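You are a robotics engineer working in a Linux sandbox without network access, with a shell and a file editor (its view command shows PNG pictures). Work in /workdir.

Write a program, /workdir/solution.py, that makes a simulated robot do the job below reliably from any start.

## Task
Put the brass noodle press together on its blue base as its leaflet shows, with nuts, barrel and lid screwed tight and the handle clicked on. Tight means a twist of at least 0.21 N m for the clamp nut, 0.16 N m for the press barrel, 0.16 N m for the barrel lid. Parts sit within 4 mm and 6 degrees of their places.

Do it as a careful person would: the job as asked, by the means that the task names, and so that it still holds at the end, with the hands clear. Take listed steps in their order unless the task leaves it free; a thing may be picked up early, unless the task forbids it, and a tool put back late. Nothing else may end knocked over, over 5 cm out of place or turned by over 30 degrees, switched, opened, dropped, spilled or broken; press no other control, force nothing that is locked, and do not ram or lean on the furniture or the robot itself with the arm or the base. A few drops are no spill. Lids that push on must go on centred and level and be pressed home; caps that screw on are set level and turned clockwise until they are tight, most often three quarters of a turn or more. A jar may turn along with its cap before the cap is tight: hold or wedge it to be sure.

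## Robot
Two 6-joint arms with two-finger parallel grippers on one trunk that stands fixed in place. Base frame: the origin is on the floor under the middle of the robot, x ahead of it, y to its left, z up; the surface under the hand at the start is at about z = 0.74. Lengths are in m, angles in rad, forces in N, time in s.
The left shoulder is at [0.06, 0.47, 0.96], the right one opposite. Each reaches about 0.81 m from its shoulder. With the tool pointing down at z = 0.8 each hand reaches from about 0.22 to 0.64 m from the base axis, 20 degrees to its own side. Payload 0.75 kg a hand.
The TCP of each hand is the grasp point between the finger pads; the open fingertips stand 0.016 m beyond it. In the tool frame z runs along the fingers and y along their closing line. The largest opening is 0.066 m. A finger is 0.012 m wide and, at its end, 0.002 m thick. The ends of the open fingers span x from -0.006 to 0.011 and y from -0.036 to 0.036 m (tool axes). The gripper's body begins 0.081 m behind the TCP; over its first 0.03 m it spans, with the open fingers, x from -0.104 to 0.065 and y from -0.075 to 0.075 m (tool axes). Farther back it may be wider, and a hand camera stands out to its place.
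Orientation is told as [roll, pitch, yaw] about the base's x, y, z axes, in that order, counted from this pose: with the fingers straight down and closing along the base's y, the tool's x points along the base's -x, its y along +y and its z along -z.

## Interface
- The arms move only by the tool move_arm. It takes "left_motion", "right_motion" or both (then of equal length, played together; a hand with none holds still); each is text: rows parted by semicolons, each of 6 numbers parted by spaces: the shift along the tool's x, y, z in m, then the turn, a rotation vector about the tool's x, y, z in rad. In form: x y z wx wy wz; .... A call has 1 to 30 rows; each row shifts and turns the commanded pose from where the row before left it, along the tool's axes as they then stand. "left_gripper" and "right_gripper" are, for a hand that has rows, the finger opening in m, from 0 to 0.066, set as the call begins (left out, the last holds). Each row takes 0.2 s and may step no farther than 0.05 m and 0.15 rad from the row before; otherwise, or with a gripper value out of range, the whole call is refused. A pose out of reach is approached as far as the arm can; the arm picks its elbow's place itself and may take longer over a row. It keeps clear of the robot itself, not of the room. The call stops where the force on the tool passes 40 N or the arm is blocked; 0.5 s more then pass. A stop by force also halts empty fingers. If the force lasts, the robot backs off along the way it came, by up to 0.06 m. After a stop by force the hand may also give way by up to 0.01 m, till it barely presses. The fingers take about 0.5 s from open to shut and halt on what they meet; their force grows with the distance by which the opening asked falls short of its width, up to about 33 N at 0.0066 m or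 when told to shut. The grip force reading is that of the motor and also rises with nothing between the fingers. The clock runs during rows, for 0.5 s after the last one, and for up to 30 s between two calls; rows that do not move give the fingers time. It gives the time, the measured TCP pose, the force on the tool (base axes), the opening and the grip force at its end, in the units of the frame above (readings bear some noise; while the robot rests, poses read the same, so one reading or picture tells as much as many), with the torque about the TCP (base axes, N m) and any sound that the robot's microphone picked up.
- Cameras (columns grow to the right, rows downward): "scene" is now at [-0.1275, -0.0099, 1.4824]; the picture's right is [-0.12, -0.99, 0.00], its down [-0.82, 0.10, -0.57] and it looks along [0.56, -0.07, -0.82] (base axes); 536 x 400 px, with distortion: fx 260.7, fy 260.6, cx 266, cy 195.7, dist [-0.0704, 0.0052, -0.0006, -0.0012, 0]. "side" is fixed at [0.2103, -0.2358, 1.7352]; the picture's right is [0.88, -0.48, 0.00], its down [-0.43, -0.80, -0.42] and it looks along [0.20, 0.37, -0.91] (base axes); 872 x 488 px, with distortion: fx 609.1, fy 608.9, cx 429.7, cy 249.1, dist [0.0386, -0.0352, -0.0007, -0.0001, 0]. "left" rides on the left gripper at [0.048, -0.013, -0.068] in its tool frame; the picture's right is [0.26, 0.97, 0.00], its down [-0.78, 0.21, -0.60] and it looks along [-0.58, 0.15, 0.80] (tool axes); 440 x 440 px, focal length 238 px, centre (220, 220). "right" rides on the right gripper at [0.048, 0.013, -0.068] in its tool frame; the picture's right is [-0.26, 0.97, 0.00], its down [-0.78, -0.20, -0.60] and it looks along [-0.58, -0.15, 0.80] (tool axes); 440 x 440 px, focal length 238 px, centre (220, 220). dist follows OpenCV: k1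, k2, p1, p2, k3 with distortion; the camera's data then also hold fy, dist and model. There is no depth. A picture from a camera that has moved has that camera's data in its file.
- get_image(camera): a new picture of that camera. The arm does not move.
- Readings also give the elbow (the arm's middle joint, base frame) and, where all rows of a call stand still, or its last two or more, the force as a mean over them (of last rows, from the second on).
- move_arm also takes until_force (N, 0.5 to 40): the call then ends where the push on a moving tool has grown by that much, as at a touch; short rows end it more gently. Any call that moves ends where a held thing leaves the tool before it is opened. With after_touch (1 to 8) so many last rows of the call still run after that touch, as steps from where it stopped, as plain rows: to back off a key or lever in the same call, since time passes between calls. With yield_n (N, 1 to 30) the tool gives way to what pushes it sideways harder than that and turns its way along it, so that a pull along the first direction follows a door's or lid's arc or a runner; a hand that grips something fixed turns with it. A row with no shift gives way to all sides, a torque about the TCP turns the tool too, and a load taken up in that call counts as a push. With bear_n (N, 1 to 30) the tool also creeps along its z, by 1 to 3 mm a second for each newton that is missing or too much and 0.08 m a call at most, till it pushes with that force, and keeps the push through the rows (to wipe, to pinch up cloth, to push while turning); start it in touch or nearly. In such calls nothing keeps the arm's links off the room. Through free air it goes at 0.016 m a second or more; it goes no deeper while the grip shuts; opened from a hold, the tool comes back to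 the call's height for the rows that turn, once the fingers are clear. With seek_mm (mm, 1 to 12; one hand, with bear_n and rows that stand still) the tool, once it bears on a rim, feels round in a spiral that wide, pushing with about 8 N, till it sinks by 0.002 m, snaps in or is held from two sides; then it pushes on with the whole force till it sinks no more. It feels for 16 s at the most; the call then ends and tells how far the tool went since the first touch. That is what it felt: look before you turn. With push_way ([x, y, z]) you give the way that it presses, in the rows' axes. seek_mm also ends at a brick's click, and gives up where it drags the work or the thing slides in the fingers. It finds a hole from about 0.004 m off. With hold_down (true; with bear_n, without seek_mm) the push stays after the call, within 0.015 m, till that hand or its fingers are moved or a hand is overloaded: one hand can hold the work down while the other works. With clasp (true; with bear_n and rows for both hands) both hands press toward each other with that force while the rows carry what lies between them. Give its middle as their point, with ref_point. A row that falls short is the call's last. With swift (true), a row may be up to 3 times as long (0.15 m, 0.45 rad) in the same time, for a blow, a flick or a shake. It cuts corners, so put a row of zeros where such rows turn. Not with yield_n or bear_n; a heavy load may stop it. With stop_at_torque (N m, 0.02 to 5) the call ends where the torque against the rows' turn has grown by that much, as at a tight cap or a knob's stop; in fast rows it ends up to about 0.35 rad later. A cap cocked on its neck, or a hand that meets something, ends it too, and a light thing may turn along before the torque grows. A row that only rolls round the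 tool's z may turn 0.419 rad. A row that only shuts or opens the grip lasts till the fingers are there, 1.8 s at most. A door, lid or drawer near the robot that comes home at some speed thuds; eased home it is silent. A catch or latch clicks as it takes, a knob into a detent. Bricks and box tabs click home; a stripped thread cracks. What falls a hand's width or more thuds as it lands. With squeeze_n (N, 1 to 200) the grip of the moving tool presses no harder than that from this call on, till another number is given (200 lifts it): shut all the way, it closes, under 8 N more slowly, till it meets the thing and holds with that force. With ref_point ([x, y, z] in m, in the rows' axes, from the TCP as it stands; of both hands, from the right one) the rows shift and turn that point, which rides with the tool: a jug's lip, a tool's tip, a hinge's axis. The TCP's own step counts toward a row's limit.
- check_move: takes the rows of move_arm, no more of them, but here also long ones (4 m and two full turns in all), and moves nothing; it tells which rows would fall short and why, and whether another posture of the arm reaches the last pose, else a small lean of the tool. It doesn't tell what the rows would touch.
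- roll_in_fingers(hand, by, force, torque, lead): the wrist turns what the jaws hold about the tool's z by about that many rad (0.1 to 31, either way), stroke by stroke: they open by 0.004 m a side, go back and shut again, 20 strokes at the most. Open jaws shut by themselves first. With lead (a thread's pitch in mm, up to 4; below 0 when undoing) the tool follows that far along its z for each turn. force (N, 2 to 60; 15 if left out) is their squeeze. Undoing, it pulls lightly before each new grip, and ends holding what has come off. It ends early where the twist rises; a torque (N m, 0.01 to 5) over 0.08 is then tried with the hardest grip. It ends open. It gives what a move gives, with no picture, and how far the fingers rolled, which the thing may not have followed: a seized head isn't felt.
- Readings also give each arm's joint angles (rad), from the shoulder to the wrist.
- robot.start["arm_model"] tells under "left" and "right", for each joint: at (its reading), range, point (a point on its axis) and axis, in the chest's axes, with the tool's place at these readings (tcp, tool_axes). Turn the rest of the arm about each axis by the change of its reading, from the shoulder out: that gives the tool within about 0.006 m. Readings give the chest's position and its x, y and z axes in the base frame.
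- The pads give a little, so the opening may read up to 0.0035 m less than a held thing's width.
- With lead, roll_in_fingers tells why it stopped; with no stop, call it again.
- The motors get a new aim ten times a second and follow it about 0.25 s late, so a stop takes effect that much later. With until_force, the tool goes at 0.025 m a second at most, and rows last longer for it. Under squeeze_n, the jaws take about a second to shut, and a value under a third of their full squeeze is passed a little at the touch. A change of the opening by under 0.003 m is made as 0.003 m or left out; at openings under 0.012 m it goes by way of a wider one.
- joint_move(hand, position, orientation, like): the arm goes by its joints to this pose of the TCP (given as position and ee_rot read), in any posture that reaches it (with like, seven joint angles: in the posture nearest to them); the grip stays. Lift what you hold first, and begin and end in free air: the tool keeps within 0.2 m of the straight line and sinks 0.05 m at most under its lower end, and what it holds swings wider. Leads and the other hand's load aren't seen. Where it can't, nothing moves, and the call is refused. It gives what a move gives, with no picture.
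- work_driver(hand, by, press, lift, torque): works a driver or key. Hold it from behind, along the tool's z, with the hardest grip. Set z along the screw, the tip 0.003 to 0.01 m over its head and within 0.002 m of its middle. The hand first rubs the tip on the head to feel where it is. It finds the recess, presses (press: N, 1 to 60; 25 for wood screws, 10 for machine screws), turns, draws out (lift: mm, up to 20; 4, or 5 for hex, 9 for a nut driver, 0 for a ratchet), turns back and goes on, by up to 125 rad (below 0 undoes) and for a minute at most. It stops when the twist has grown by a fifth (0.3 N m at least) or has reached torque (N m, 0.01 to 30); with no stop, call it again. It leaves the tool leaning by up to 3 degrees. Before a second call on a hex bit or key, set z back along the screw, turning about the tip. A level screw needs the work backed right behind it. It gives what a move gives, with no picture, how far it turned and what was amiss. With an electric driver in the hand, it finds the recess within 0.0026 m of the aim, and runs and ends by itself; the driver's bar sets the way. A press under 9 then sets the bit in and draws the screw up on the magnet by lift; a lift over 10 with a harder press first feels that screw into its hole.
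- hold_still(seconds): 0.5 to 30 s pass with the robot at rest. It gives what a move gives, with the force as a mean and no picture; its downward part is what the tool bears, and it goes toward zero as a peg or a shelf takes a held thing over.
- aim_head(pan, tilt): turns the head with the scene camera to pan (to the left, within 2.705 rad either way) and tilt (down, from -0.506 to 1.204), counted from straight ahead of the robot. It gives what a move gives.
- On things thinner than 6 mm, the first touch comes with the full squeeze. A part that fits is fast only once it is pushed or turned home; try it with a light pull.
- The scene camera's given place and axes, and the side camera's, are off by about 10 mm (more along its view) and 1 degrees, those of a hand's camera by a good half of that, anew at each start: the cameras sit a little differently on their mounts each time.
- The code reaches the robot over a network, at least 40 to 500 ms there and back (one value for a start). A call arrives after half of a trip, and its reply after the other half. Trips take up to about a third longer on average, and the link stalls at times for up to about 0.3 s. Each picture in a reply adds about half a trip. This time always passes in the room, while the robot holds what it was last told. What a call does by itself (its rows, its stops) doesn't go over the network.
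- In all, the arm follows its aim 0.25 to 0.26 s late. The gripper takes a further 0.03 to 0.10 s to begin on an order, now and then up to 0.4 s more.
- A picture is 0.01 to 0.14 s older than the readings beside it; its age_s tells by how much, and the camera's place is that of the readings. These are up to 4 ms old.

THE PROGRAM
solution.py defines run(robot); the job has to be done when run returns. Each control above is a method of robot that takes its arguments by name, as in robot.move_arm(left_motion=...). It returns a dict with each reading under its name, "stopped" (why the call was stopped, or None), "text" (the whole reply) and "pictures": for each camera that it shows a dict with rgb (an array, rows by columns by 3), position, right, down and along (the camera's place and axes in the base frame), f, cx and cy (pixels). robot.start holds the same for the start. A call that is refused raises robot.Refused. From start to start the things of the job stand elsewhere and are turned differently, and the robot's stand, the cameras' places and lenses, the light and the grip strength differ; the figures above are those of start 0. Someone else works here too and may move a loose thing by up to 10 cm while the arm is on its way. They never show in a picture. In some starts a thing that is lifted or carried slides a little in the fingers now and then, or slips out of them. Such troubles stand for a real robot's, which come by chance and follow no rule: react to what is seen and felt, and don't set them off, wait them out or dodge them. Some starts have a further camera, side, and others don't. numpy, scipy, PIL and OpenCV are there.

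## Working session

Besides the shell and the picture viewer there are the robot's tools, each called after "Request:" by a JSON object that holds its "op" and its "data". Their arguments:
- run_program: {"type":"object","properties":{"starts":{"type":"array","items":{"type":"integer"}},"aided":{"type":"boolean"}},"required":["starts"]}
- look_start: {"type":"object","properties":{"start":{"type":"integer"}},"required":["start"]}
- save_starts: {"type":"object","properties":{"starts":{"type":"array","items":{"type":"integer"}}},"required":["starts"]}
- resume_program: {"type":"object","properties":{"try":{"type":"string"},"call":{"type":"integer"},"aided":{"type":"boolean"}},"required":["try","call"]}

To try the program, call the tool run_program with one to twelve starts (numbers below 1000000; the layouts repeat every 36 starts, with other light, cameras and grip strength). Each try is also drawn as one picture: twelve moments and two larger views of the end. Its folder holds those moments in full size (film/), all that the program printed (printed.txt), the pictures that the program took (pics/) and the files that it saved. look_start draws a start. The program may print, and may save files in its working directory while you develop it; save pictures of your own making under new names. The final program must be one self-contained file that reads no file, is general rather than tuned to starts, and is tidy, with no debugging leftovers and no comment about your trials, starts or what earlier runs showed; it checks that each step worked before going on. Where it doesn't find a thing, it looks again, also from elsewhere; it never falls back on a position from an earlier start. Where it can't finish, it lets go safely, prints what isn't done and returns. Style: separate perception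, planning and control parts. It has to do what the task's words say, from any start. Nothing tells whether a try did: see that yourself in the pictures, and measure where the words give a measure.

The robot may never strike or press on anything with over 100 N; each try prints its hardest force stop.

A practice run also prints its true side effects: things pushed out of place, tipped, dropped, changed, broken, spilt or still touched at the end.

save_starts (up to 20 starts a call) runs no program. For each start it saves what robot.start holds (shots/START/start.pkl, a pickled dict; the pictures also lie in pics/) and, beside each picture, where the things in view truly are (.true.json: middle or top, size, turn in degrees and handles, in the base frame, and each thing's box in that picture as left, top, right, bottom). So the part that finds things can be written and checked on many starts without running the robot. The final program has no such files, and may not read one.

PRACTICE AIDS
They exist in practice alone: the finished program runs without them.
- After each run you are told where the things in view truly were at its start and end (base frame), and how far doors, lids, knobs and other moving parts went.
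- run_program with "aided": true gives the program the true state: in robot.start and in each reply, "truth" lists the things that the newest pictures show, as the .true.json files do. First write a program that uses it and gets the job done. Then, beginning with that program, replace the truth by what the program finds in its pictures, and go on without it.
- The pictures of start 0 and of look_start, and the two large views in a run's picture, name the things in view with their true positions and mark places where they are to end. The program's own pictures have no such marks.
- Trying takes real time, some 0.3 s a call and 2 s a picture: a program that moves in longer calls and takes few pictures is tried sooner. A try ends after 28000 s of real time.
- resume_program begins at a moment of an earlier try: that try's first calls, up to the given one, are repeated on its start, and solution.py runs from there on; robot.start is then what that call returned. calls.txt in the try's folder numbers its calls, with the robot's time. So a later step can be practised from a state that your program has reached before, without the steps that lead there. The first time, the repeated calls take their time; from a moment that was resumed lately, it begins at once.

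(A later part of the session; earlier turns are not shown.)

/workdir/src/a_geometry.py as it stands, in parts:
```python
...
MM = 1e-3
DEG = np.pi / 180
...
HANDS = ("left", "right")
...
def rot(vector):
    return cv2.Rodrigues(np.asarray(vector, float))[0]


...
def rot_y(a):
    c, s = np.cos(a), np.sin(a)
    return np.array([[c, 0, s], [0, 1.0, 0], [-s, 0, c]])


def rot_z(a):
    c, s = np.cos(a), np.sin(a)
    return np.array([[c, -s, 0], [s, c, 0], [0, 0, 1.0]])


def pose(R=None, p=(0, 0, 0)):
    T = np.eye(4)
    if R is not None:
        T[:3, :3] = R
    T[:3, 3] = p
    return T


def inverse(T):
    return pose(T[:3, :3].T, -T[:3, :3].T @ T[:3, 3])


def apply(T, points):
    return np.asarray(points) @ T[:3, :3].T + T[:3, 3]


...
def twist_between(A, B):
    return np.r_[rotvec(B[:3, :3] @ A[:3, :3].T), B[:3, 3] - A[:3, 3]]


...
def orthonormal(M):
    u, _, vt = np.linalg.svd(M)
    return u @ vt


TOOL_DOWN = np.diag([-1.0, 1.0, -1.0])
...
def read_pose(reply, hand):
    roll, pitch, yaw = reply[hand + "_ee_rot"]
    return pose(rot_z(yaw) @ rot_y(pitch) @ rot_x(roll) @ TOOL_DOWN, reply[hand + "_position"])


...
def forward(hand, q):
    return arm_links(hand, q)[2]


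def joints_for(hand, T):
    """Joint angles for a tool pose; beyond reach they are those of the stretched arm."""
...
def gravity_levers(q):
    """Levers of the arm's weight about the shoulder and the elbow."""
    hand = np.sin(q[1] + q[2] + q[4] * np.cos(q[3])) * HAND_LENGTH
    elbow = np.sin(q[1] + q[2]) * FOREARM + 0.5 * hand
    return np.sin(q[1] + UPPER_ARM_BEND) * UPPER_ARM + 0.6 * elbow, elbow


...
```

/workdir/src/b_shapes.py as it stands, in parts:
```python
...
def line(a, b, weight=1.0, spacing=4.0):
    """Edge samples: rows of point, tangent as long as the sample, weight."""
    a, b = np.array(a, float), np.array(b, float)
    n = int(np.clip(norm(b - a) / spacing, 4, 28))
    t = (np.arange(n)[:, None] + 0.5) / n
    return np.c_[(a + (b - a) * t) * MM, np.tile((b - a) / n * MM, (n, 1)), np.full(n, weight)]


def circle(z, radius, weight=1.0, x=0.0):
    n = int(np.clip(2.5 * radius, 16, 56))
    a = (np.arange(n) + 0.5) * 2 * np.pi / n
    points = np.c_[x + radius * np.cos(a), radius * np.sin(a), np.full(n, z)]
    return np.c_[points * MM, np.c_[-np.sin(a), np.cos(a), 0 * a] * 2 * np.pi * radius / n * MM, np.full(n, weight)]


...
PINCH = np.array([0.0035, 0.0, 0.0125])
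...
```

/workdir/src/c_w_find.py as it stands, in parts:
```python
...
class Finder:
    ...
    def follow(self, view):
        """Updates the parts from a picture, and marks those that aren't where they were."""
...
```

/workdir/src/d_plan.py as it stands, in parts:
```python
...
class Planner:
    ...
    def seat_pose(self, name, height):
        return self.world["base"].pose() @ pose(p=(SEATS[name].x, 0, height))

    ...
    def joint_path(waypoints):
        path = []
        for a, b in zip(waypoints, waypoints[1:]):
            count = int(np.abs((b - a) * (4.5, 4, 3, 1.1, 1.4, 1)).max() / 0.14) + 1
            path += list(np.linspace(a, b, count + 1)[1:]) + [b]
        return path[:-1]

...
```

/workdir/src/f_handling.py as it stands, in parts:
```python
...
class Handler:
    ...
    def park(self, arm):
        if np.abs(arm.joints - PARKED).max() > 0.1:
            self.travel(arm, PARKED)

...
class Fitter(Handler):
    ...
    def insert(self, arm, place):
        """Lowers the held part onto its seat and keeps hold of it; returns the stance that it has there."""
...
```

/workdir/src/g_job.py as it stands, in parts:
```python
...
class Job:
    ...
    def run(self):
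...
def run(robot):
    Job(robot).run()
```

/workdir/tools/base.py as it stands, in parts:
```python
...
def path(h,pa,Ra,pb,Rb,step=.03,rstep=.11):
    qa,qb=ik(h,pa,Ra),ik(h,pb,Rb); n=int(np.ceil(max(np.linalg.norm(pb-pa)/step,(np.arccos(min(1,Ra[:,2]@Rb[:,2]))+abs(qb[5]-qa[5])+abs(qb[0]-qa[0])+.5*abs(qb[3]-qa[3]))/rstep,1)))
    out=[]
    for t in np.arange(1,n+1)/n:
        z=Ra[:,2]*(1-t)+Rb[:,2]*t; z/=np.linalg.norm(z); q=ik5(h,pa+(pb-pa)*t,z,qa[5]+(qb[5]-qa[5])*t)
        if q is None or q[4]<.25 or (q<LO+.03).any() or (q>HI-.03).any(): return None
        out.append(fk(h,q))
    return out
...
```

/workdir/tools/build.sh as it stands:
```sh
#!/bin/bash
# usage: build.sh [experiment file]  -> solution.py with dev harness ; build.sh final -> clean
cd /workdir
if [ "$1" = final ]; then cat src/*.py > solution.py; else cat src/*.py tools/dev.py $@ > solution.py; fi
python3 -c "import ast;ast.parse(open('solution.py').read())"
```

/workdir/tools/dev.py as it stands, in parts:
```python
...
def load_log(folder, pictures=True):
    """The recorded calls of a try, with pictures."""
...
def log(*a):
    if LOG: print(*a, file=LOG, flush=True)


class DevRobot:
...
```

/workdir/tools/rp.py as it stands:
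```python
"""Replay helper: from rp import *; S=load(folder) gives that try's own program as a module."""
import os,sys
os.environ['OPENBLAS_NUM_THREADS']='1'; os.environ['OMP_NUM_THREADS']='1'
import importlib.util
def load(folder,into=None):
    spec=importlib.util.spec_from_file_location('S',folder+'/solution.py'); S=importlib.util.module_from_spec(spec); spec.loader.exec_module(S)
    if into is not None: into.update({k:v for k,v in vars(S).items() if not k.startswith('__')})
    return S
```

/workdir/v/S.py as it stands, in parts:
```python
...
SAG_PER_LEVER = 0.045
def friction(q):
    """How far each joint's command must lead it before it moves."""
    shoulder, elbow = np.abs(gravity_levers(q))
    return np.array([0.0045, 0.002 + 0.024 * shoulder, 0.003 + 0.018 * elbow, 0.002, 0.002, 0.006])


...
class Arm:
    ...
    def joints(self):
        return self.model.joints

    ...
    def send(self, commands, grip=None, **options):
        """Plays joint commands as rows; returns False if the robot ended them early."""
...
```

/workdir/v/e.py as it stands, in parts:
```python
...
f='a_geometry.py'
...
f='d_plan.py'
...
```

View /workdir/v/m.png

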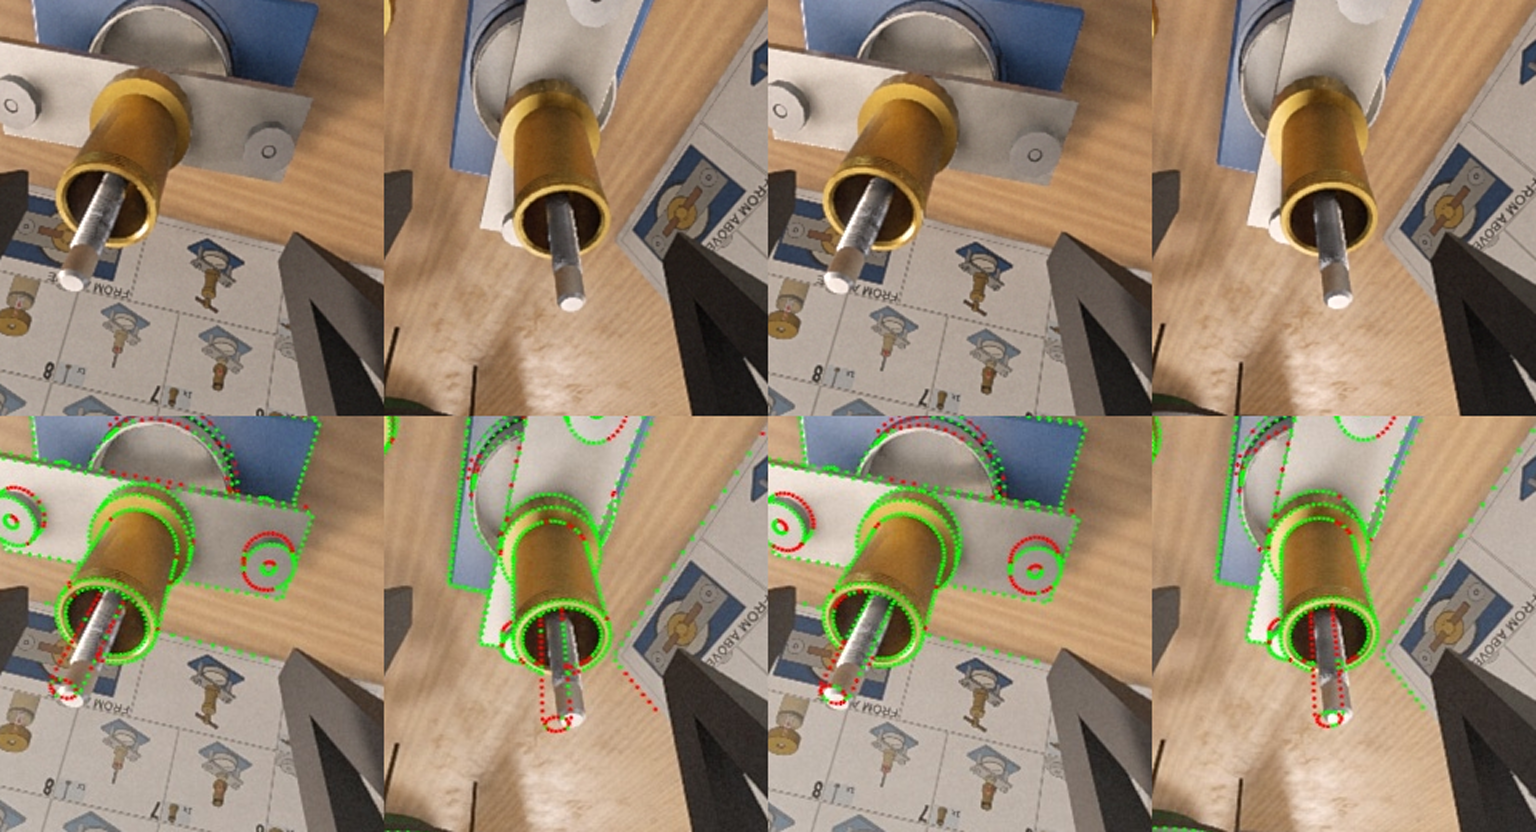

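```bash
cd /workdir && cat > v/t1.py <<'EOF'
import sys; sys.path.insert(0,'/workdir/tools')
from rp import load
folder='runs/020_start122'; load(folder,globals())
r=DevRobot(None,folder); job=Job(r); W=job.world
call=job.link.call
def c2(name,**k):
    out=call(name,**k)
    if name=='move_arm' and 872<=r.n<=918:
        h='right' if 'right_motion' in k else 'left'; arm=job.fitter.arms[h]; ax=job.planner.seat_pose('handle',.225)[:3,3]
        T=arm.pose(); p=apply(T,PINCH)-ax; n=len(k[h+'_motion'].split(';'))
        print(r.n,n,'pinch',(p/MM).round(1),'z',(T[:3,2]).round(2),'y',T[:3,1].round(2),'w%.1f'%(arm.opening/MM),'F',np.round(out[h+'_contact_force']),'M',np.round(out[h+'_torque'],2),'q',arm.joints.round(2),'bias',(arm.bias/DEG).round(1))
    if r.n>918: raise SystemExit
    return out
job.link.call=c2
job.run()
EOF
python3 v/t1.py 2>&1 | cut -c1-230
```

```text
Once more, since the dish is not where it was.
Once more, since the hand was stopped in turning the nut 2.
Once more, since the lid does not go onto its seat.
Once more, since the lid does not go onto its seat.
872 1 pinch [-4.  -2.9 32.5] z [ 0.08 -0.51 -0.85] y [-0.99 -0.14 -0.01] w27.1 F [ 1. -0.  3.] M [0.03 0.13 0.01] q [0.56 0.48 1.17 0.5  1.11 2.1 ] bias [ 0.  -0.3  0.3  0.7 -0.4 -0.4]
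873 6 pinch [-2.9  0.2 18.9] z [ 0.09 -0.5  -0.86] y [-0.99 -0.13 -0.02] w27.1 F [ 2. -0.  3.] M [0.04 0.08 0.02] q [0.56 0.48 1.2  0.49 1.07 2.08] bias [ 0.  -0.3  0.5  0.7 -0.5 -0.7]
874 1 pinch [-3.   0.8 18.6] z [ 0.08 -0.5  -0.86] y [-0.99 -0.13 -0.02] w27.1 F [-6.  4. -0.] M [-0.18 -0.04  0.03] q [0.56 0.48 1.2  0.48 1.08 2.08] bias [ 0.  -0.3  0.5  0.7 -0.5 -0.7]
875 2 pinch [-2.7  0.9 16.7] z [ 0.1  -0.49 -0.87] y [-0.99 -0.13 -0.04] w26.9 F [ 4. -5.  9.] M [-0.2   0.24  0.12] q [0.57 0.48 1.21 0.46 1.07 2.08] bias [ 0.  -0.3  0.5  0.7 -0.5 -0.7]
876 1 pinch [-2.8  0.5 17.1] z [ 0.1  -0.49 -0.87] y [-0.99 -0.13 -0.04] w26.9 F [ 6. -4.  3.] M [ 0.    0.21 -0.06] q [0.57 0.48 1.21 0.46 1.07 2.08] bias [ 0.  -0.3  0.5  0.7 -0.5 -0.7]
877 3 pinch [-2.8  0.6 17. ] z [ 0.1  -0.49 -0.87] y [-0.99 -0.13 -0.04] w46.1 F [ 7. -3.  2.] M [ 0.01  0.07 -0.08] q [0.57 0.48 1.21 0.46 1.07 2.08] bias [ 0.  -0.3  0.5  0.7 -0.5 -0.7]
878 2 pinch [-2.   1.3 36.1] z [ 0.1  -0.48 -0.87] y [-0.99 -0.13 -0.04] w46.1 F [ 1.  1. -4.] M [-0.07 -0.07 -0.04] q [0.57 0.47 1.15 0.44 1.12 2.11] bias [ 0.  -0.3  0.5  0.7 -0.5 -0.7]
Once more, since the handle sits askew.
880 3 pinch [-3.4 -0.3 72. ] z [ 0.11 -0.48 -0.87] y [-0.99 -0.13 -0.05] w46.1 F [-5.  3. -4.] M [-0.06 -0.07 -0.08] q [0.57 0.47 1.04 0.42 1.22 2.16] bias [ 0.  -0.4  0.5  0.9 -0.4 -0.8]
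881 26 pinch [-51.4  23.4  25. ] z [ 0.12 -0.11 -0.99] y [ 0.02  0.99 -0.11] w66.0 F [ 10. -10.   2.] M [0.05 0.08 0.07] q [0.73 0.46 1.12 0.05 1.35 0.66] bias [ 0.  -0.4  0.6  0.8 -0.4 -0.6]
883 15 pinch [-35.9  48.6  64.9] z [ 0.13 -0.11 -0.99] y [0.98 0.17 0.11] w66.0 F [ 9. -7.  3.] M [-0.01 -0.08  0.1 ] q [ 0.68  0.44  1.02  0.06  1.47 -0.78] bias [ 0.  -0.4  0.6  0.5 -0.6 -0.3]
885 5 pinch [ 1.6  0.  56.3] z [ 0.08 -0.38 -0.92] y [0.99 0.13 0.03] w46.1 F [-4.  3. -1.] M [0.08 0.06 0.07] q [ 0.6   0.59  0.84  0.32  1.38 -0.9 ] bias [-0.1 -0.6  0.7  0.5 -0.7 -0.5]
887 1 pinch [-0.3 -0.2 56.1] z [ 0.07 -0.38 -0.92] y [0.99 0.12 0.02] w46.1 F [-8.  3. -4.] M [ 0.03 -0.07  0.09] q [ 0.6   0.59  0.84  0.33  1.39 -0.9 ] bias [-0.1 -0.7  1.3  0.6 -0.9 -0.5]
888 6 pinch [-0.3  2.  18. ] z [ 0.06 -0.38 -0.92] y [0.99 0.13 0.01] w46.1 F [10. -7.  2.] M [0.1  0.05 0.05] q [ 0.6   0.58  0.99  0.34  1.27 -0.94] bias [-0.2 -0.7  1.2  0.8 -0.7 -0.5]
889 1 pinch [ 0.1  1.3 17.2] z [ 0.06 -0.38 -0.92] y [0.99 0.12 0.01] w46.1 F [ 4. -2.  3.] M [0.1  0.04 0.04] q [ 0.6   0.58  0.99  0.35  1.26 -0.94] bias [-0.2 -0.7  1.1  0.8 -0.8 -0.6]
890 3 pinch [ 0.   0.6 16.2] z [ 0.06 -0.38 -0.92] y [0.99 0.12 0.01] w27.1 F [ 4. -1.  4.] M [ 0.    0.18 -0.08] q [ 0.6   0.58  1.    0.35  1.26 -0.95] bias [-0.1 -0.7  1.   0.8 -0.9 -0.6]
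891 3 pinch [-0.3  1.2 43.5] z [ 0.06 -0.38 -0.92] y [0.99 0.13 0.01] w27.1 F [-13.   9.  -8.] M [-0.11 -0.06 -0.07] q [ 0.6   0.58  0.91  0.34  1.34 -0.92] bias [-0.1 -0.7  1.   0.8 -0.9 -0.6]
893 1 pinch [-1.6  0.2 42.1] z [ 0.05 -0.36 -0.93] y [ 0.99  0.13 -0.  ] w27.1 F [-12.  10.  -7.] M [-0.18 -0.15 -0.12] q [ 0.61  0.61  0.85  0.33  1.38 -0.89] bias [-0.1 -0.3  0.2  0.7 -0.3 -0.5]
895 3 pinch [-1.7  1.  26.6] z [ 0.04 -0.35 -0.94] y [ 0.99  0.13 -0.01] w26.9 F [ 18. -11.  -1.] M [-0.04 -0.06  0.04] q [ 0.61  0.61  0.9   0.33  1.35 -0.9 ] bias [ 0.1 -0.7  0.8  0.8 -0.7 -0.5]
896 1 pinch [-2.   1.1 26.8] z [ 0.04 -0.35 -0.93] y [ 0.99  0.13 -0.01] w26.9 F [17. -9. -2.] M [ 0.05 -0.21 -0.09] q [ 0.61  0.6   0.91  0.33  1.34 -0.9 ] bias [ 0.4 -1.2  0.8  0.9 -0.7 -0.3]
897 1 pinch [-2.3  1.4 31.1] z [ 0.05 -0.36 -0.93] y [ 0.99  0.14 -0.01] w26.9 F [  4.   0. -10.] M [-0.05 -0.3   0.07] q [ 0.61  0.6   0.91  0.33  1.34 -0.89] bias [ 0.7 -1.3  0.7  1.  -0.6 -0.2]
899 1 pinch [-2.6  0.5 38.4] z [ 0.05 -0.35 -0.94] y [0.99 0.13 0.  ] w26.9 F [-10.  10.  -7.] M [ 0.02 -0.21 -0.03] q [ 0.61  0.61  0.86  0.31  1.38 -0.89] bias [ 1.  -1.3  0.6  1.1 -0.6 -0.6]
900 1 pinch [-2.   0.1 31.6] z [ 0.04 -0.35 -0.94] y [ 0.99  0.13 -0.  ] w26.9 F [7. 0. 2.] M [ 0.02 -0.13  0.05] q [ 0.61  0.61  0.88  0.31  1.37 -0.89] bias [ 1.2 -0.9  0.7  1.2 -0.6 -0.6]
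901 1 pinch [-2.2  0.1 31.3] z [ 0.04 -0.34 -0.94] y [ 0.99  0.12 -0.01] w26.9 F [-9. 11. -8.] M [-0.12 -0.43 -0.05] q [ 0.61  0.62  0.86  0.31  1.39 -0.89] bias [ 1.4 -0.7  0.4  1.3 -0.1 -0.5]
902 1 pinch [-2.2  0.  31.1] z [ 0.04 -0.34 -0.94] y [ 0.99  0.13 -0.01] w26.9 F [20. -9.  2.] M [ 0.18 -0.43 -0.06] q [ 0.61  0.62  0.86  0.31  1.38 -0.89] bias [ 1.6 -0.8  0.8  1.5 -0.3 -0.3]
903 6 pinch [-2.1  0.6 19. ] z [ 0.04 -0.34 -0.94] y [ 0.99  0.12 -0.01] w26.9 F [19. -8.  3.] M [ 0.13 -0.19  0.08] q [ 0.61  0.62  0.91  0.31  1.34 -0.91] bias [ 1.8 -0.9  0.9  1.6 -0.3 -0.2]
904 1 pinch [-2.5  1.3 17.5] z [ 0.04 -0.33 -0.94] y [ 0.99  0.13 -0.  ] w26.9 F [12. -1.  6.] M [ 0.03 -0.34 -0.08] q [ 0.61  0.61  0.92  0.31  1.34 -0.9 ] bias [ 1.8 -0.9  0.9  1.6 -0.3 -0.2]
905 2 pinch [-2.5  1.8 17.2] z [ 0.05 -0.32 -0.95] y [0.99 0.13 0.01] w26.9 F [2. 2. 5.] M [-0.09 -0.17  0.04] q [ 0.62  0.61  0.92  0.29  1.34 -0.9 ] bias [ 1.8 -0.9  0.9  1.6 -0.3 -0.2]
906 2 pinch [-2.2  2.2 17.1] z [ 0.06 -0.31 -0.95] y [0.99 0.12 0.02] w26.9 F [ 7. -3. 10.] M [-0.1  -0.06 -0.04] q [ 0.62  0.61  0.92  0.27  1.34 -0.9 ] bias [ 1.8 -0.9  0.9  1.6 -0.3 -0.2]
907 2 pinch [-2.3  2.3 17. ] z [ 0.06 -0.3  -0.95] y [0.99 0.12 0.03] w26.9 F [ 15. -10.  17.] M [-0.01  0.17 -0.04] q [ 0.63  0.61  0.92  0.26  1.33 -0.9 ] bias [ 1.8 -0.9  0.9  1.6 -0.3 -0.2]
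908 2 pinch [-2.3  2.6 16.8] z [ 0.07 -0.3  -0.95] y [0.99 0.12 0.03] w26.9 F [ 8. -5. 16.] M [-0.12 -0.02  0.02] q [ 0.63  0.61  0.92  0.25  1.33 -0.9 ] bias [ 1.8 -0.9  0.9  1.6 -0.3 -0.2]
909 2 pinch [-2.8  3.1 16.6] z [ 0.07 -0.29 -0.96] y [0.99 0.11 0.04] w26.9 F [ 15. -11.  23.] M [ 0.    0.2  -0.09] q [ 0.63  0.6   0.92  0.24  1.33 -0.9 ] bias [ 1.8 -0.9  0.9  1.6 -0.3 -0.2]
910 2 pinch [-2.7  3.4 16.3] z [ 0.08 -0.28 -0.96] y [0.99 0.11 0.05] w26.9 F [ 9. -7. 24.] M [-0.28  0.   -0.01] q [ 0.64  0.6   0.93  0.23  1.33 -0.9 ] bias [ 1.8 -0.9  0.9  1.6 -0.3 -0.2]
911 2 pinch [-2.7  3.7 15.9] z [ 0.08 -0.28 -0.96] y [0.99 0.11 0.05] w27.1 F [ 14. -10.  30.] M [-0.37 -0.09  0.05] q [ 0.64  0.61  0.92  0.23  1.33 -0.9 ] bias [ 1.8 -0.9  0.9  1.6 -0.3 -0.2]
912 2 pinch [-3.6  3.3 17. ] z [ 0.08 -0.28 -0.96] y [0.99 0.11 0.05] w27.1 F [ 1.  5. -4.] M [ 0.04 -0.06  0.02] q [ 0.64  0.6   0.93  0.23  1.32 -0.9 ] bias [ 1.8 -0.9  0.9  1.6 -0.3 -0.2]
913 3 pinch [-11.6  -4.2  17.6] z [ 0.07 -0.29 -0.96] y [0.99 0.09 0.04] w46.6 F [-2.  3. -3.] M [ 0.01 -0.07  0.01] q [ 0.65  0.6   0.93  0.24  1.33 -0.9 ] bias [ 1.8 -0.9  0.9  1.6 -0.3 -0.2]
914 2 pinch [-18.1  -8.6  35.1] z [ 0.06 -0.29 -0.95] y [1.   0.09 0.03] w46.1 F [-5.  6. -4.] M [ 0.03 -0.09 -0.11] q [ 0.66  0.6   0.87  0.25  1.39 -0.87] bias [ 1.8 -0.9  0.9  1.6 -0.3 -0.2]
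Once more, since the base is not where it was.
916 3 pinch [-32.9 -21.3  74.1] z [ 0.04 -0.3  -0.95] y [1.   0.07 0.02] w46.1 F [-11.  12.  -7.] M [-0.06 -0.07 -0.09] q [ 0.7   0.62  0.71  0.25  1.53 -0.84] bias [ 1.7 -0.7  0.4  1.2 -0.1 -0.4]
917 11 pinch [-58.3  22.7  65.3] z [ 0.12 -0.12 -0.99] y [ 0.02  0.99 -0.12] w66.0 F [12. -9.  5.] M [ 0.    0.12 -0.06] q [0.73 0.44 1.02 0.06 1.47 0.66] bias [ 0.5 -0.3  0.2  0.8 -0.2 -0.4]
```

```bash
cd /workdir && cat > v/fr.py <<'EOF'
import sys,glob,pickle; sys.path.insert(0,'/workdir/tools')
from rp import load
load('runs/020_start122',globals())
data={}
for folder in sorted(glob.glob('runs/020_*')+glob.glob('runs/019_*')+glob.glob('runs/018_*')):
    start,calls=load_log(folder,False)
    for h in HANDS:
        q=joints_for(h,read_pose(start,h)); a=q.copy(); a[1:3]-=SAG_PER_LEVER*np.array(gravity_levers(q)); cmd=forward(h,a); rec=[]; w=start[h+'_width']
        for n,(name,kw,rep) in enumerate(calls,1):
            if name!='move_arm' or h+'_motion' not in kw: continue
            rows=np.array([r.split() for r in kw[h+'_motion'].split(';')],float); qs=[joints_for(h,cmd)]
            for r in rows:
                cmd=cmd@pose(rot(r[3:]),r[:3]); qs.append(joints_for(h,cmd))
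            q1=joints_for(h,read_pose(rep,h)); stop=bool(rep['stopped']) or 'out of reach' in rep['text']
            if stop: a=q1.copy(); a[1:3]-=SAG_PER_LEVER*np.array(gravity_levers(q1)); cmd=forward(h,a)
            rec.append(dict(n=n,rows=len(rows),q0=q,q1=q1,cmds=np.array(qs),stop=stop,w=rep[h+'_width'],grip=kw.get(h+'_gripper'),F=np.array(rep[h+'_contact_force']),gf=rep[h+'_grip_force'])); q=q1
        data[folder[5:],h]=rec
pickle.dump(data,open('v/fr.pkl','wb'))
EOF
python3 v/fr.py && cat > v/fr2.py <<'EOF'
import sys,glob,pickle; sys.path.insert(0,'/workdir/tools')
from rp import load
load('runs/020_start122',globals())
data=pickle.load(open('v/fr.pkl','rb'))
print('ratio of true to modelled friction from reversals (median, iqr, n) per joint')
for key,rec in data.items():
    out=[]
    for j in range(6):
        v=[]
        for a,b in zip(rec,rec[1:]):
            if a['stop'] or b['stop'] or b['rows']>1 or a['rows']>8 or b['gf']>5 or a['gf']>5 or a['grip'] is not None or b['grip'] is not None: continue
            da,db=(a['q1']-a['q0'])[j],(b['q1']-b['q0'])[j]
            if da*db<0 and min(abs(da),abs(db))>.0012:
                sa,sb=a['cmds'][-1][j]-a['q1'][j],b['cmds'][-1][j]-b['q1'][j]
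                v.append((sb-sa)*np.sign(db)/2/friction(b['q1'])[j])
        out.append('%.2f/%.2f(%2d)'%(np.median(v),np.subtract(*np.percentile(v,(75,25))),len(v)) if len(v)>2 else '      -      ')
    print('%-14s %s'%(key[0],key[1][0]),'  '.join(out))
EOF
python3 v/fr2.py
```

```text
ratio of true to modelled friction from reversals (median, iqr, n) per joint
018_start16    l       -              -        0.54/0.23( 7)  -0.24/0.91( 8)  -0.73/1.26(13)  0.58/0.45(10)
018_start16    r 0.92/0.08( 4)        -        0.67/0.63(18)  -0.17/1.15(13)  -0.76/1.65(18)  0.37/0.68(11)
018_start2     l       -              -              -              -              -              -      
018_start2     r       -              -              -              -              -              -      
018_start20    l       -              -        0.69/0.36(19)  0.03/0.70(13)  -0.42/1.09(15)  0.59/0.48(11)
018_start20    r       -              -        0.27/0.50( 5)  -0.03/0.02( 6)  -0.67/1.59( 8)  0.44/0.41( 7)
018_start21    l       -        0.94/0.42( 7)  0.53/0.56(31)  0.02/1.18(19)  -0.32/0.79(22)  0.64/0.65(22)
018_start21    r       -              -        0.33/0.35( 6)        -        -1.06/2.05( 5)        -      
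019_start108   l       -        0.80/0.36( 4)  0.49/0.57(27)  0.10/0.47(12)  -0.54/1.43(22)  0.75/0.36(15)
019_start108   r       -        0.05/0.57( 6)  0.67/0.65(22)  -0.11/1.25(12)  -0.04/1.04(24)  0.44/0.66(28)
019_start109   l       -        0.46/0.55( 3)  0.60/0.50(16)  0.07/0.60(18)  0.10/0.74(16)  0.59/0.55(15)
019_start109   r       -        0.07/0.46( 3)  0.62/0.74(11)        -        -0.21/1.61( 9)  0.58/0.30( 7)
019_start116   l       -              -        0.44/0.27(15)  -0.14/0.80( 6)  -0.64/1.30(13)  0.72/0.33(18)
019_start116   r       -              -        0.53/0.78(11)  0.38/0.22( 7)  -0.46/1.21( 9)  0.79/0.30( 6)
019_start118   l       -        0.64/1.02(11)  0.53/0.77(21)  0.43/0.64(20)  -0.33/1.18(25)  0.43/0.78(26)
019_start118   r 0.75/0.64( 4)  0.48/0.81( 8)  0.76/0.29(23)  0.10/1.00(16)  -0.20/0.80(19)  0.59/0.56(15)
019_start122   l       -              -              -              -              -              -      
019_start122   r       -              -              -              -        -0.06/1.67( 5)        -      
019_start126   l       -              -        0.71/0.46( 5)        -        -0.26/0.87( 4)        -      
019_start126   r       -              -        0.27/0.41( 8)  0.34/0.98( 6)  -0.76/1.22( 8)  0.76/0.40( 8)
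019_start143   l       -              -              -              -              -              -      
019_start143   r       -              -              -              -              -              -      
019_start2     l       -        0.36/0.97( 8)  0.60/0.30(37)  -0.02/0.79(27)  -0.73/1.70(35)  0.54/0.53(29)
019_start2     r       -              -        0.75/0.80( 4)  0.31/0.52( 3)  0.48/0.85( 6)  0.48/0.16( 3)
020_start116   l 0.67/0.59( 3)  0.17/0.49( 3)  0.25/0.73(16)  0.08/1.12(16)  -0.13/2.53(20)  0.28/0.93(16)
020_start116   r 0.96/0.08( 3)  0.84/0.41( 8)  0.39/0.68(25)  0.05/0.53(16)  -0.32/1.97(25)  0.73/0.40(21)
020_start118   l       -              -        0.21/0.33( 5)  -0.33/1.66( 7)  0.25/1.62(12)  0.31/0.91( 8)
020_start118   r 0.85/0.24( 9)  0.58/1.07(11)  0.56/0.72(25)  0.09/1.01(22)  0.19/1.61(33)  0.49/0.54(24)
020_start122   l 0.71/0.34( 4)  0.93/0.18(11)  0.56/0.70(44)  0.17/1.08(34)  -0.53/1.38(46)  0.45/0.70(45)
020_start122   r       -              -        0.80/0.20( 3)        -        -0.07/0.33( 4)  0.65/0.15( 4)
020_start126   l       -              -              -              -        0.94/0.68( 3)        -      
020_start126   r 0.70/0.37( 3)  0.89/0.87(48)  0.42/0.78(90)  -0.21/1.63(81)  -0.57/1.76(93)  0.41/0.80(100)
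020_start143   l       -        0.92/1.00(18)  0.68/0.54(44)  0.54/1.02(37)  0.08/1.32(47)  0.46/0.77(46)
020_start143   r       -        0.95/1.00(13)  0.64/0.75(35)  0.20/1.41(24)  -0.30/1.56(37)  0.18/0.92(29)
```

```bash
cd /workdir && cat > v/fr3.py <<'EOF'
import sys,glob,pickle; sys.path.insert(0,'/workdir/tools')
from rp import load
load('runs/020_start122',globals())
data=pickle.load(open('v/fr.pkl','rb'))
W=500; im=np.full((2*W,3*W,3),255,np.uint8)
for j in range(6):
    ox,oy=(j%3)*W+W//2,(j//3)*W+W//2; s=240/[.02,.035,.03,.025,.025,.025][j]
    cv2.line(im,(ox-240,oy),(ox+240,oy),(200,200,200)); cv2.line(im,(ox,oy-240),(ox,oy+240),(200,200,200)); cv2.line(im,(ox-240,oy+240),(ox+240,oy-240),(200,200,200))
    cv2.putText(im,'j%d +-%.3f'%(j+1,240/s),(ox-240,oy-220),0,.6,(0,0,0))
    for key,rec in data.items():
        if key[0] not in('020_start126','020_start143'): continue
        for a,b in zip(rec,rec[1:]):
            if a['stop'] or b['stop'] or b['rows']>1 or b['gf']>5 or a['gf']>5 or a['grip'] is not None or b['grip'] is not None: continue
            da,db=(a['q1']-a['q0'])[j],(b['q1']-b['q0'])[j]
            if abs(da)<.002: continue
            sg=np.sign(da); dc=(b['cmds'][-1]-b['cmds'][0])[j]
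            x,y=dc*sg*s,db*sg*s
            if max(abs(x),abs(y))<245: cv2.circle(im,(int(ox+x),int(oy-y)),2,(0,0,255) if a['rows']==1 else (200,100,0),-1)
cv2.imwrite('v/m.png',im)
EOF
python3 v/fr3.py
```

```text
(no output)
```

View /workdir/v/m.png

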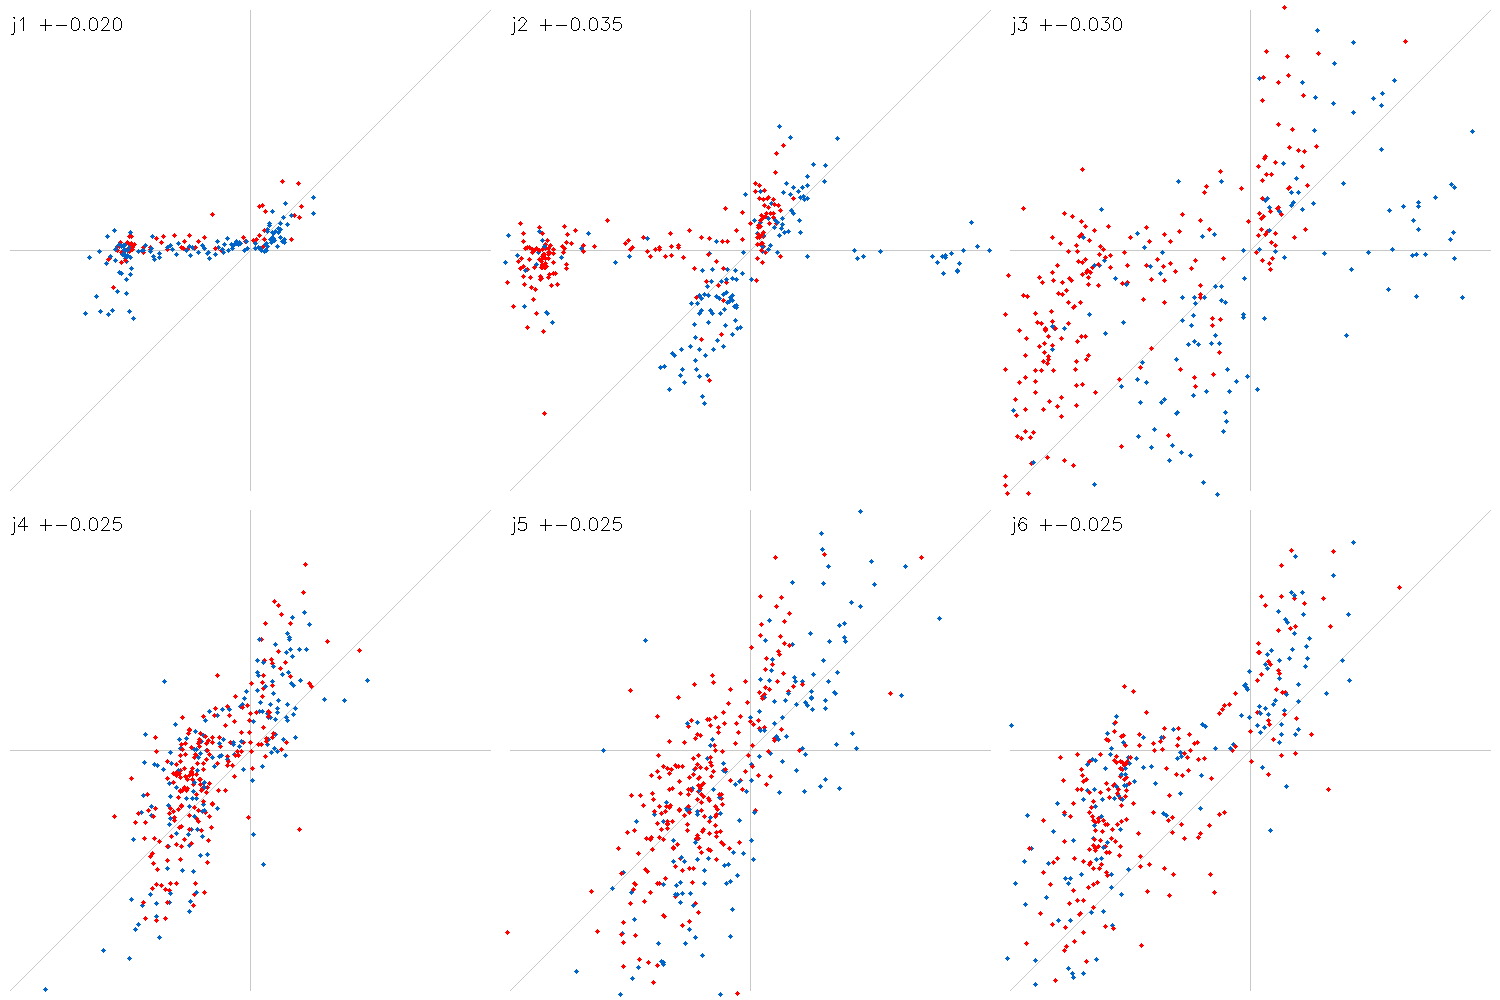

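```bash
cd /workdir && cat > v/fr4.py <<'EOF'
import sys,glob,pickle; sys.path.insert(0,'/workdir/tools')
from rp import load
load('runs/020_start122',globals())
start,calls=load_log('runs/020_start126',False)
print([k for k in calls[400][2] if 'right' in k])
D=[]
for n,(name,kw,rep) in enumerate(calls,1):
    if name!='move_arm': continue
    q=joints_for('right',read_pose(rep,'right')); J=np.array(rep['right_joint angles'])[[0,1,3,4,5,6]]
    D.append(q-J)
    if 337<=n<=342: print(n,J,(q-J).round(4),rep['right_position'],rep['right_ee_rot'],rep['right_elbow'])
D=np.array(D); print(np.median(D,0),np.std(D,0))
print('left at rest:'); 
for n in range(337,343):
    rep=calls[n-1][2]
    if 'left_position' in rep: print(n,calls[n-1][0],rep['left_position'],rep['left_ee_rot'],rep['left_joint angles'])
EOF
python3 v/fr4.py
```

```text
['right_position', 'right_ee_rot', 'right_contact_force', 'right_torque', 'right_width', 'right_grip_force', 'right_joint angles', 'right_elbow', "right joints allow a turn about the tool's z of"]
337 [ 0.473  1.077  0.597  0.51   0.813 -0.78 ] [-0.0004 -0.0049  0.0058  0.0008 -0.0018 -0.0003] [0.6638, -0.0817, 0.8795] [-0.031, -0.794, 1.036] [0.3198, -0.337, 1.05]
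339 [ 0.473  1.093  0.62   0.534  0.784 -0.803] [-0.001  -0.002   0.0011  0.0001 -0.0012 -0.0003] [0.6634, -0.0814, 0.8628] [-0.019, -0.794, 1.026] [0.3219, -0.3359, 1.0451]
340 [ 0.471  1.086  0.635  0.539  0.77  -0.812] [-0.0003 -0.0032  0.0044  0.0024 -0.0002 -0.0008] [0.6635, -0.0824, 0.8628] [-0.022, -0.798, 1.026] [0.321, -0.3371, 1.0469]
341 [ 0.466  1.084  0.634  0.545  0.768 -0.808] [ 0.0002 -0.0055  0.0071  0.0009 -0.0031 -0.0018] [0.666, -0.0846, 0.866] [-0.019, -0.806, 1.014] [0.3222, -0.3381, 1.048]
342 [ 0.466  1.084  0.625  0.536  0.775 -0.81 ] [ 0.0002 -0.0028  0.0036  0.0034 -0.0015 -0.0027] [0.6666, -0.0844, 0.868] [-0.031, -0.805, 1.03] [0.3222, -0.3381, 1.048]
[ 0.     -0.0029  0.0037  0.0003 -0.001   0.0004] [0.0007 0.0013 0.0024 0.0018 0.0018 0.002 ]
left at rest:
337 move_arm [0.2762, 0.4382, 1.1503] [0.0, -0.14, -0.141] [0.145, -0.506, 0.0, 1.749, 0.0, 1.759, 0.002]
339 move_arm [0.2762, 0.4382, 1.1503] [0.0, -0.14, -0.141] [0.145, -0.506, 0.0, 1.749, 0.0, 1.759, 0.002]
340 move_arm [0.2762, 0.4382, 1.1503] [0.0, -0.14, -0.141] [0.145, -0.506, 0.0, 1.749, 0.0, 1.759, 0.002]
341 move_arm [0.2762, 0.4382, 1.1503] [0.0, -0.14, -0.141] [0.145, -0.506, 0.0, 1.749, 0.0, 1.759, 0.002]
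342 move_arm [0.2762, 0.4382, 1.1503] [0.0, -0.14, -0.141] [0.145, -0.506, 0.0, 1.749, 0.0, 1.759, 0.002]
```

```bash
cd /workdir && cat > v/fr5.py <<'EOF'
import sys,glob,pickle; sys.path.insert(0,'/workdir/tools')
from rp import load
load('runs/020_start122',globals())
start,calls=load_log('runs/020_start126',False)
print(start['arm_model']['right'])
A,B,C=[],[],[]
for n,(name,kw,rep) in enumerate(calls,1):
    if name!='get_image' or kw['camera']!='right': continue
    prev=calls[n-2][2]
    if 'right_position' not in prev: continue
    p=rep['pictures']['right']; cam=pose(orthonormal(np.c_[p['right'],p['down'],p['along']]),p['position'])
    J=np.array(prev['right_joint angles'])[[0,1,3,4,5,6]]
    A.append(inverse(read_pose(prev,'right'))@cam); B.append(inverse(forward('right',J))@cam); C.append(twist_between(forward('right',J),read_pose(prev,'right')))
    if len(A)==30: print(p['position'],p['right'],[k for k in rep])
for X in (A,B):
    d=np.array([twist_between(X[0],x) for x in X]); print(len(d),d.std(0)*1000)
print(np.mean(C,0)*1000,np.std(C,0)*1000)
EOF
python3 v/fr5.py | cut -c1-1500
```

```text
{'at': [0.87266, 0.10769, 0.0, 1.35822, 0.0007, 1.69681, 0.86917], 'range': [[-3.05433, 3.05433], [-1.81514, 1.22173], [0.0, 0.0], [0.03491, 3.10669], [-3.05433, 3.05433], [-1.8326, 2.19911], [-3.05433, 3.05433]], 'point': [[0.06, -0.47, -0.0481], [0.06, -0.47, 0.0], [0.06, -0.47, 0.0], [0.1188, -0.4, 0.2919], [0.2466, -0.2476, 0.3128], [0.3105, -0.1714, 0.3233], [0.3091, -0.1731, 0.2186]], 'axis': [[0.0, 0.0, 1.0], [-0.766, 0.6428, 0.0], [0.0, 0.0, 0.0], [-0.766, 0.6428, 0.0], [0.6393, 0.7618, 0.1048], [-0.7661, 0.6427, 0.0006], [-0.014, -0.0157, -0.9998]], 'slides': [False, False, False, False, False, False, False], 'tcp': [0.3078, -0.1745, 0.1236], 'tool_axes': [[-0.9999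, -0.0027, 0.0132], [-0.0029, 0.9999, -0.0156], [-0.0132, -0.0157, -0.9998]]}
[ 0.4864 -0.0463  0.941 ] [0.9179 0.3947 0.042 ] ['stopped', 'text', 'taken', 'pictures']
160 [1.7076 1.3424 1.3195 0.4155 0.2807 0.3446]
160 [1.6731 1.3546 1.6223 0.515  0.4364 0.4175]
[ 0.6312  0.08   -0.4971 -0.2895 -0.2214  0.5527] [0.9762 1.1019 1.1757 0.2953 0.3525 0.4116]
```

```bash
cd /workdir && sed -i "s/q1=joints_for(h,read_pose(rep,h)); stop/q1=np.array(rep[h+'_joint angles'])[[0,1,3,4,5,6]]; stop/" v/fr.py && python3 v/fr.py && python3 v/fr3.py && python3 v/fr2.py | tail -10
```

```text
020_start116   l       -        0.89/0.50( 3)  0.40/1.04(15)  0.57/1.21(16)  -0.10/1.80(20)  0.44/0.77(14)
020_start116   r 0.89/0.16( 6)  0.69/0.54( 3)  0.46/0.44(20)  0.08/0.58(14)  -0.21/2.05(20)  0.75/0.32(19)
020_start118   l       -              -        0.29/0.58( 6)  0.39/1.42( 8)  0.08/1.62(11)  0.56/0.81( 8)
020_start118   r 0.72/0.40(10)  0.95/0.88( 5)  0.76/0.62(23)  -0.08/1.35(20)  -0.24/1.25(30)  0.60/0.42(24)
020_start122   l 0.70/0.28( 4)  0.91/0.83(10)  0.56/0.68(39)  0.19/1.41(26)  -0.57/1.58(41)  0.43/0.48(40)
020_start122   r       -              -        0.97/0.19( 3)        -        0.12/0.61( 4)  0.58/0.12( 4)
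020_start126   l       -              -              -              -        0.96/0.51( 3)        -      
020_start126   r 0.05/0.93( 5)  0.88/0.65(38)  0.49/0.85(90)  -0.20/1.57(71)  -0.34/1.57(85)  0.41/0.75(95)
020_start143   l       -        0.41/1.07(14)  0.70/0.40(33)  0.39/1.06(34)  -0.15/1.49(44)  0.54/0.74(43)
020_start143   r       -        0.96/1.15(11)  0.72/0.50(27)  -0.10/1.33(25)  0.01/1.28(33)  0.40/0.85(21)
```

View /workdir/v/m.png

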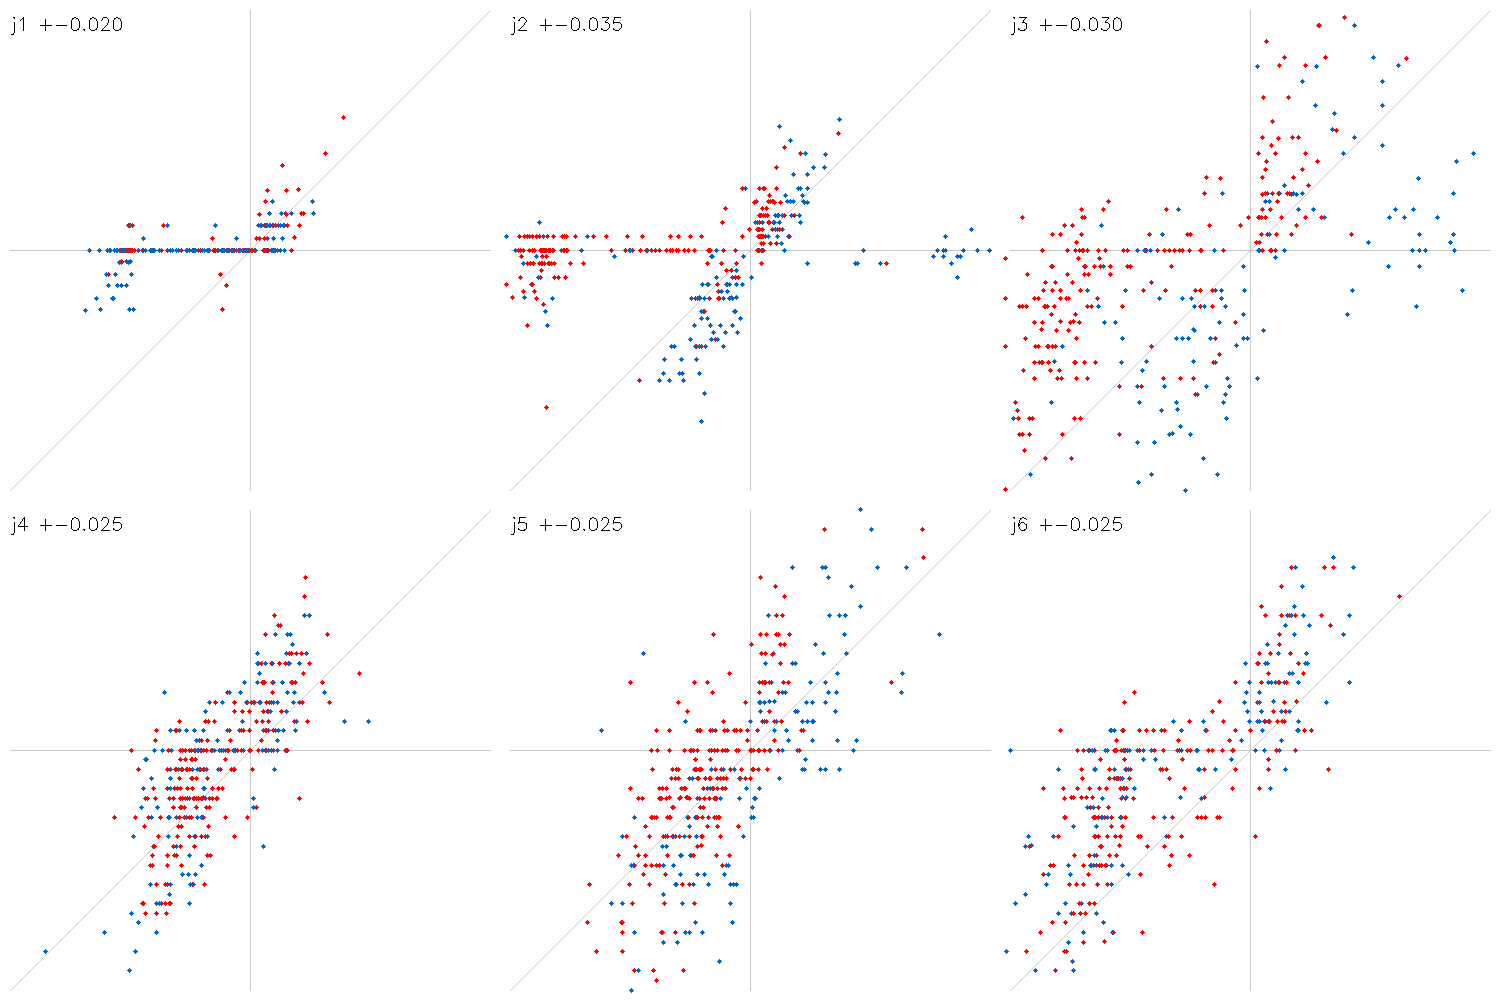

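```bash
cd /workdir && cat > exp/tiny.py <<'EOF'
def run(robot):
    global LOG
    LOG = open('dev.txt', 'w'); r = DevRobot(robot); job = Job(r); arm = job.fitter.arms['right']; job.fitter.park(job.fitter.arms['left'])
    def show(tag):
        T = read_pose(r.last, 'right'); J = np.array(r.last['right_joint angles'])[[0, 1, 3, 4, 5, 6]]
        log(tag, ((T[:3, 3] - T0[:3, 3]) / MM).round(1), 'dJ', np.round((J - J0) * 1000).astype(int), 'dC', np.round((arm.command - C0) * 1000).astype(int))
    for p, lean in (((0.45, -0.15, 1.0), 0.), ((0.66, -0.1, 1.0), .6)):
        T = pose(rot_z(0.6) @ rot_y(-lean) @ TOOL_DOWN, p); q = joints_for('right', T); log('POSTURE', q)
        arm.follow(job.planner.joint_path([arm.joints, q]))
        T0 = read_pose(r.last, 'right'); J0 = np.array(r.last['right_joint angles'])[[0, 1, 3, 4, 5, 6]]; C0 = arm.command.copy()
        for i in range(8): arm.send([arm.command]); show('zero1')
        for i in range(5): arm.send([arm.command] * 5); show('zero5')
        for i in range(10): arm.send([arm.command + np.array([0, 0, 0, 0, .002, 0])]); show('j5')
        for i in range(14): arm.send([arm.command + np.array([0, 0, .003, 0, 0, 0])]); show('j3')
        for i in range(8): arm.send([arm.command + np.array([0, 0, .003, 0, 0, 0]) * k / 5 for k in range(1, 6)]); show('j3slow')
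EOF
tools/build.sh exp/tiny.py
```

```text
(no output)
```

Request:
{"op": "run_program", "data": {"starts": [126], "aided": true}}

```text
start 126: the program ran to its end; ended at 115 s after 93 calls; force stops 0; side effects: none; picture: runs/021_start126/film.png
truly, at the start (base frame, m): press base middle [0.591, -0.086, 0.794], turned 7.0 degrees; enamel dish middle [0.627, 0.149, 0.755], turned -163.0 degrees; press bridge middle [0.424, 0.123, 0.748], turned -78.0 degrees; pierced die middle [0.427, -0.146, 0.748], turned 169.0 degrees; plunger middle [0.562, -0.201, 0.803], turned 76.0 degrees; clamp nut middle [0.521, 0.032, 0.747], turned 78.0 degrees; clamp nut middle [0.426, -0.08, 0.747], turned 82.0 degrees; press barrel middle [0.675, -0.219, 0.767], turned -173.0 degrees; barrel lid middle [0.466, -0.227, 0.749], turned 76.0 degrees; cross handle middle [0.472, -0.32, 0.754], turned 25.0 degrees; flame spreader middle [0.425, -0.415, 0.754], turned -90.0 degrees
truly, at the end (base frame, m): press base middle [0.591, -0.086, 0.794], turned 7.0 degrees; enamel dish middle [0.627, 0.149, 0.755], turned -163.0 degrees; press bridge middle [0.424, 0.123, 0.748], turned -78.0 degrees; pierced die middle [0.427, -0.146, 0.748], turned 169.0 degrees; plunger middle [0.562, -0.201, 0.803], turned 76.0 degrees; clamp nut middle [0.521, 0.032, 0.747], turned 78.0 degrees; clamp nut middle [0.426, -0.08, 0.747], turned 82.0 degrees; press barrel middle [0.675, -0.219, 0.767], turned -173.0 degrees; barrel lid middle [0.466, -0.227, 0.749], turned 76.0 degrees; cross handle middle [0.472, -0.32, 0.754], turned 25.0 degrees; press leaflet middle [0.859, 0.043, 0.873], turned -89.0 degrees; pot stand middle [0.585, -0.48, 0.811], turned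 -90.0 degrees; flame spreader middle [0.425, -0.415, 0.754], turned -90.0 degrees
```

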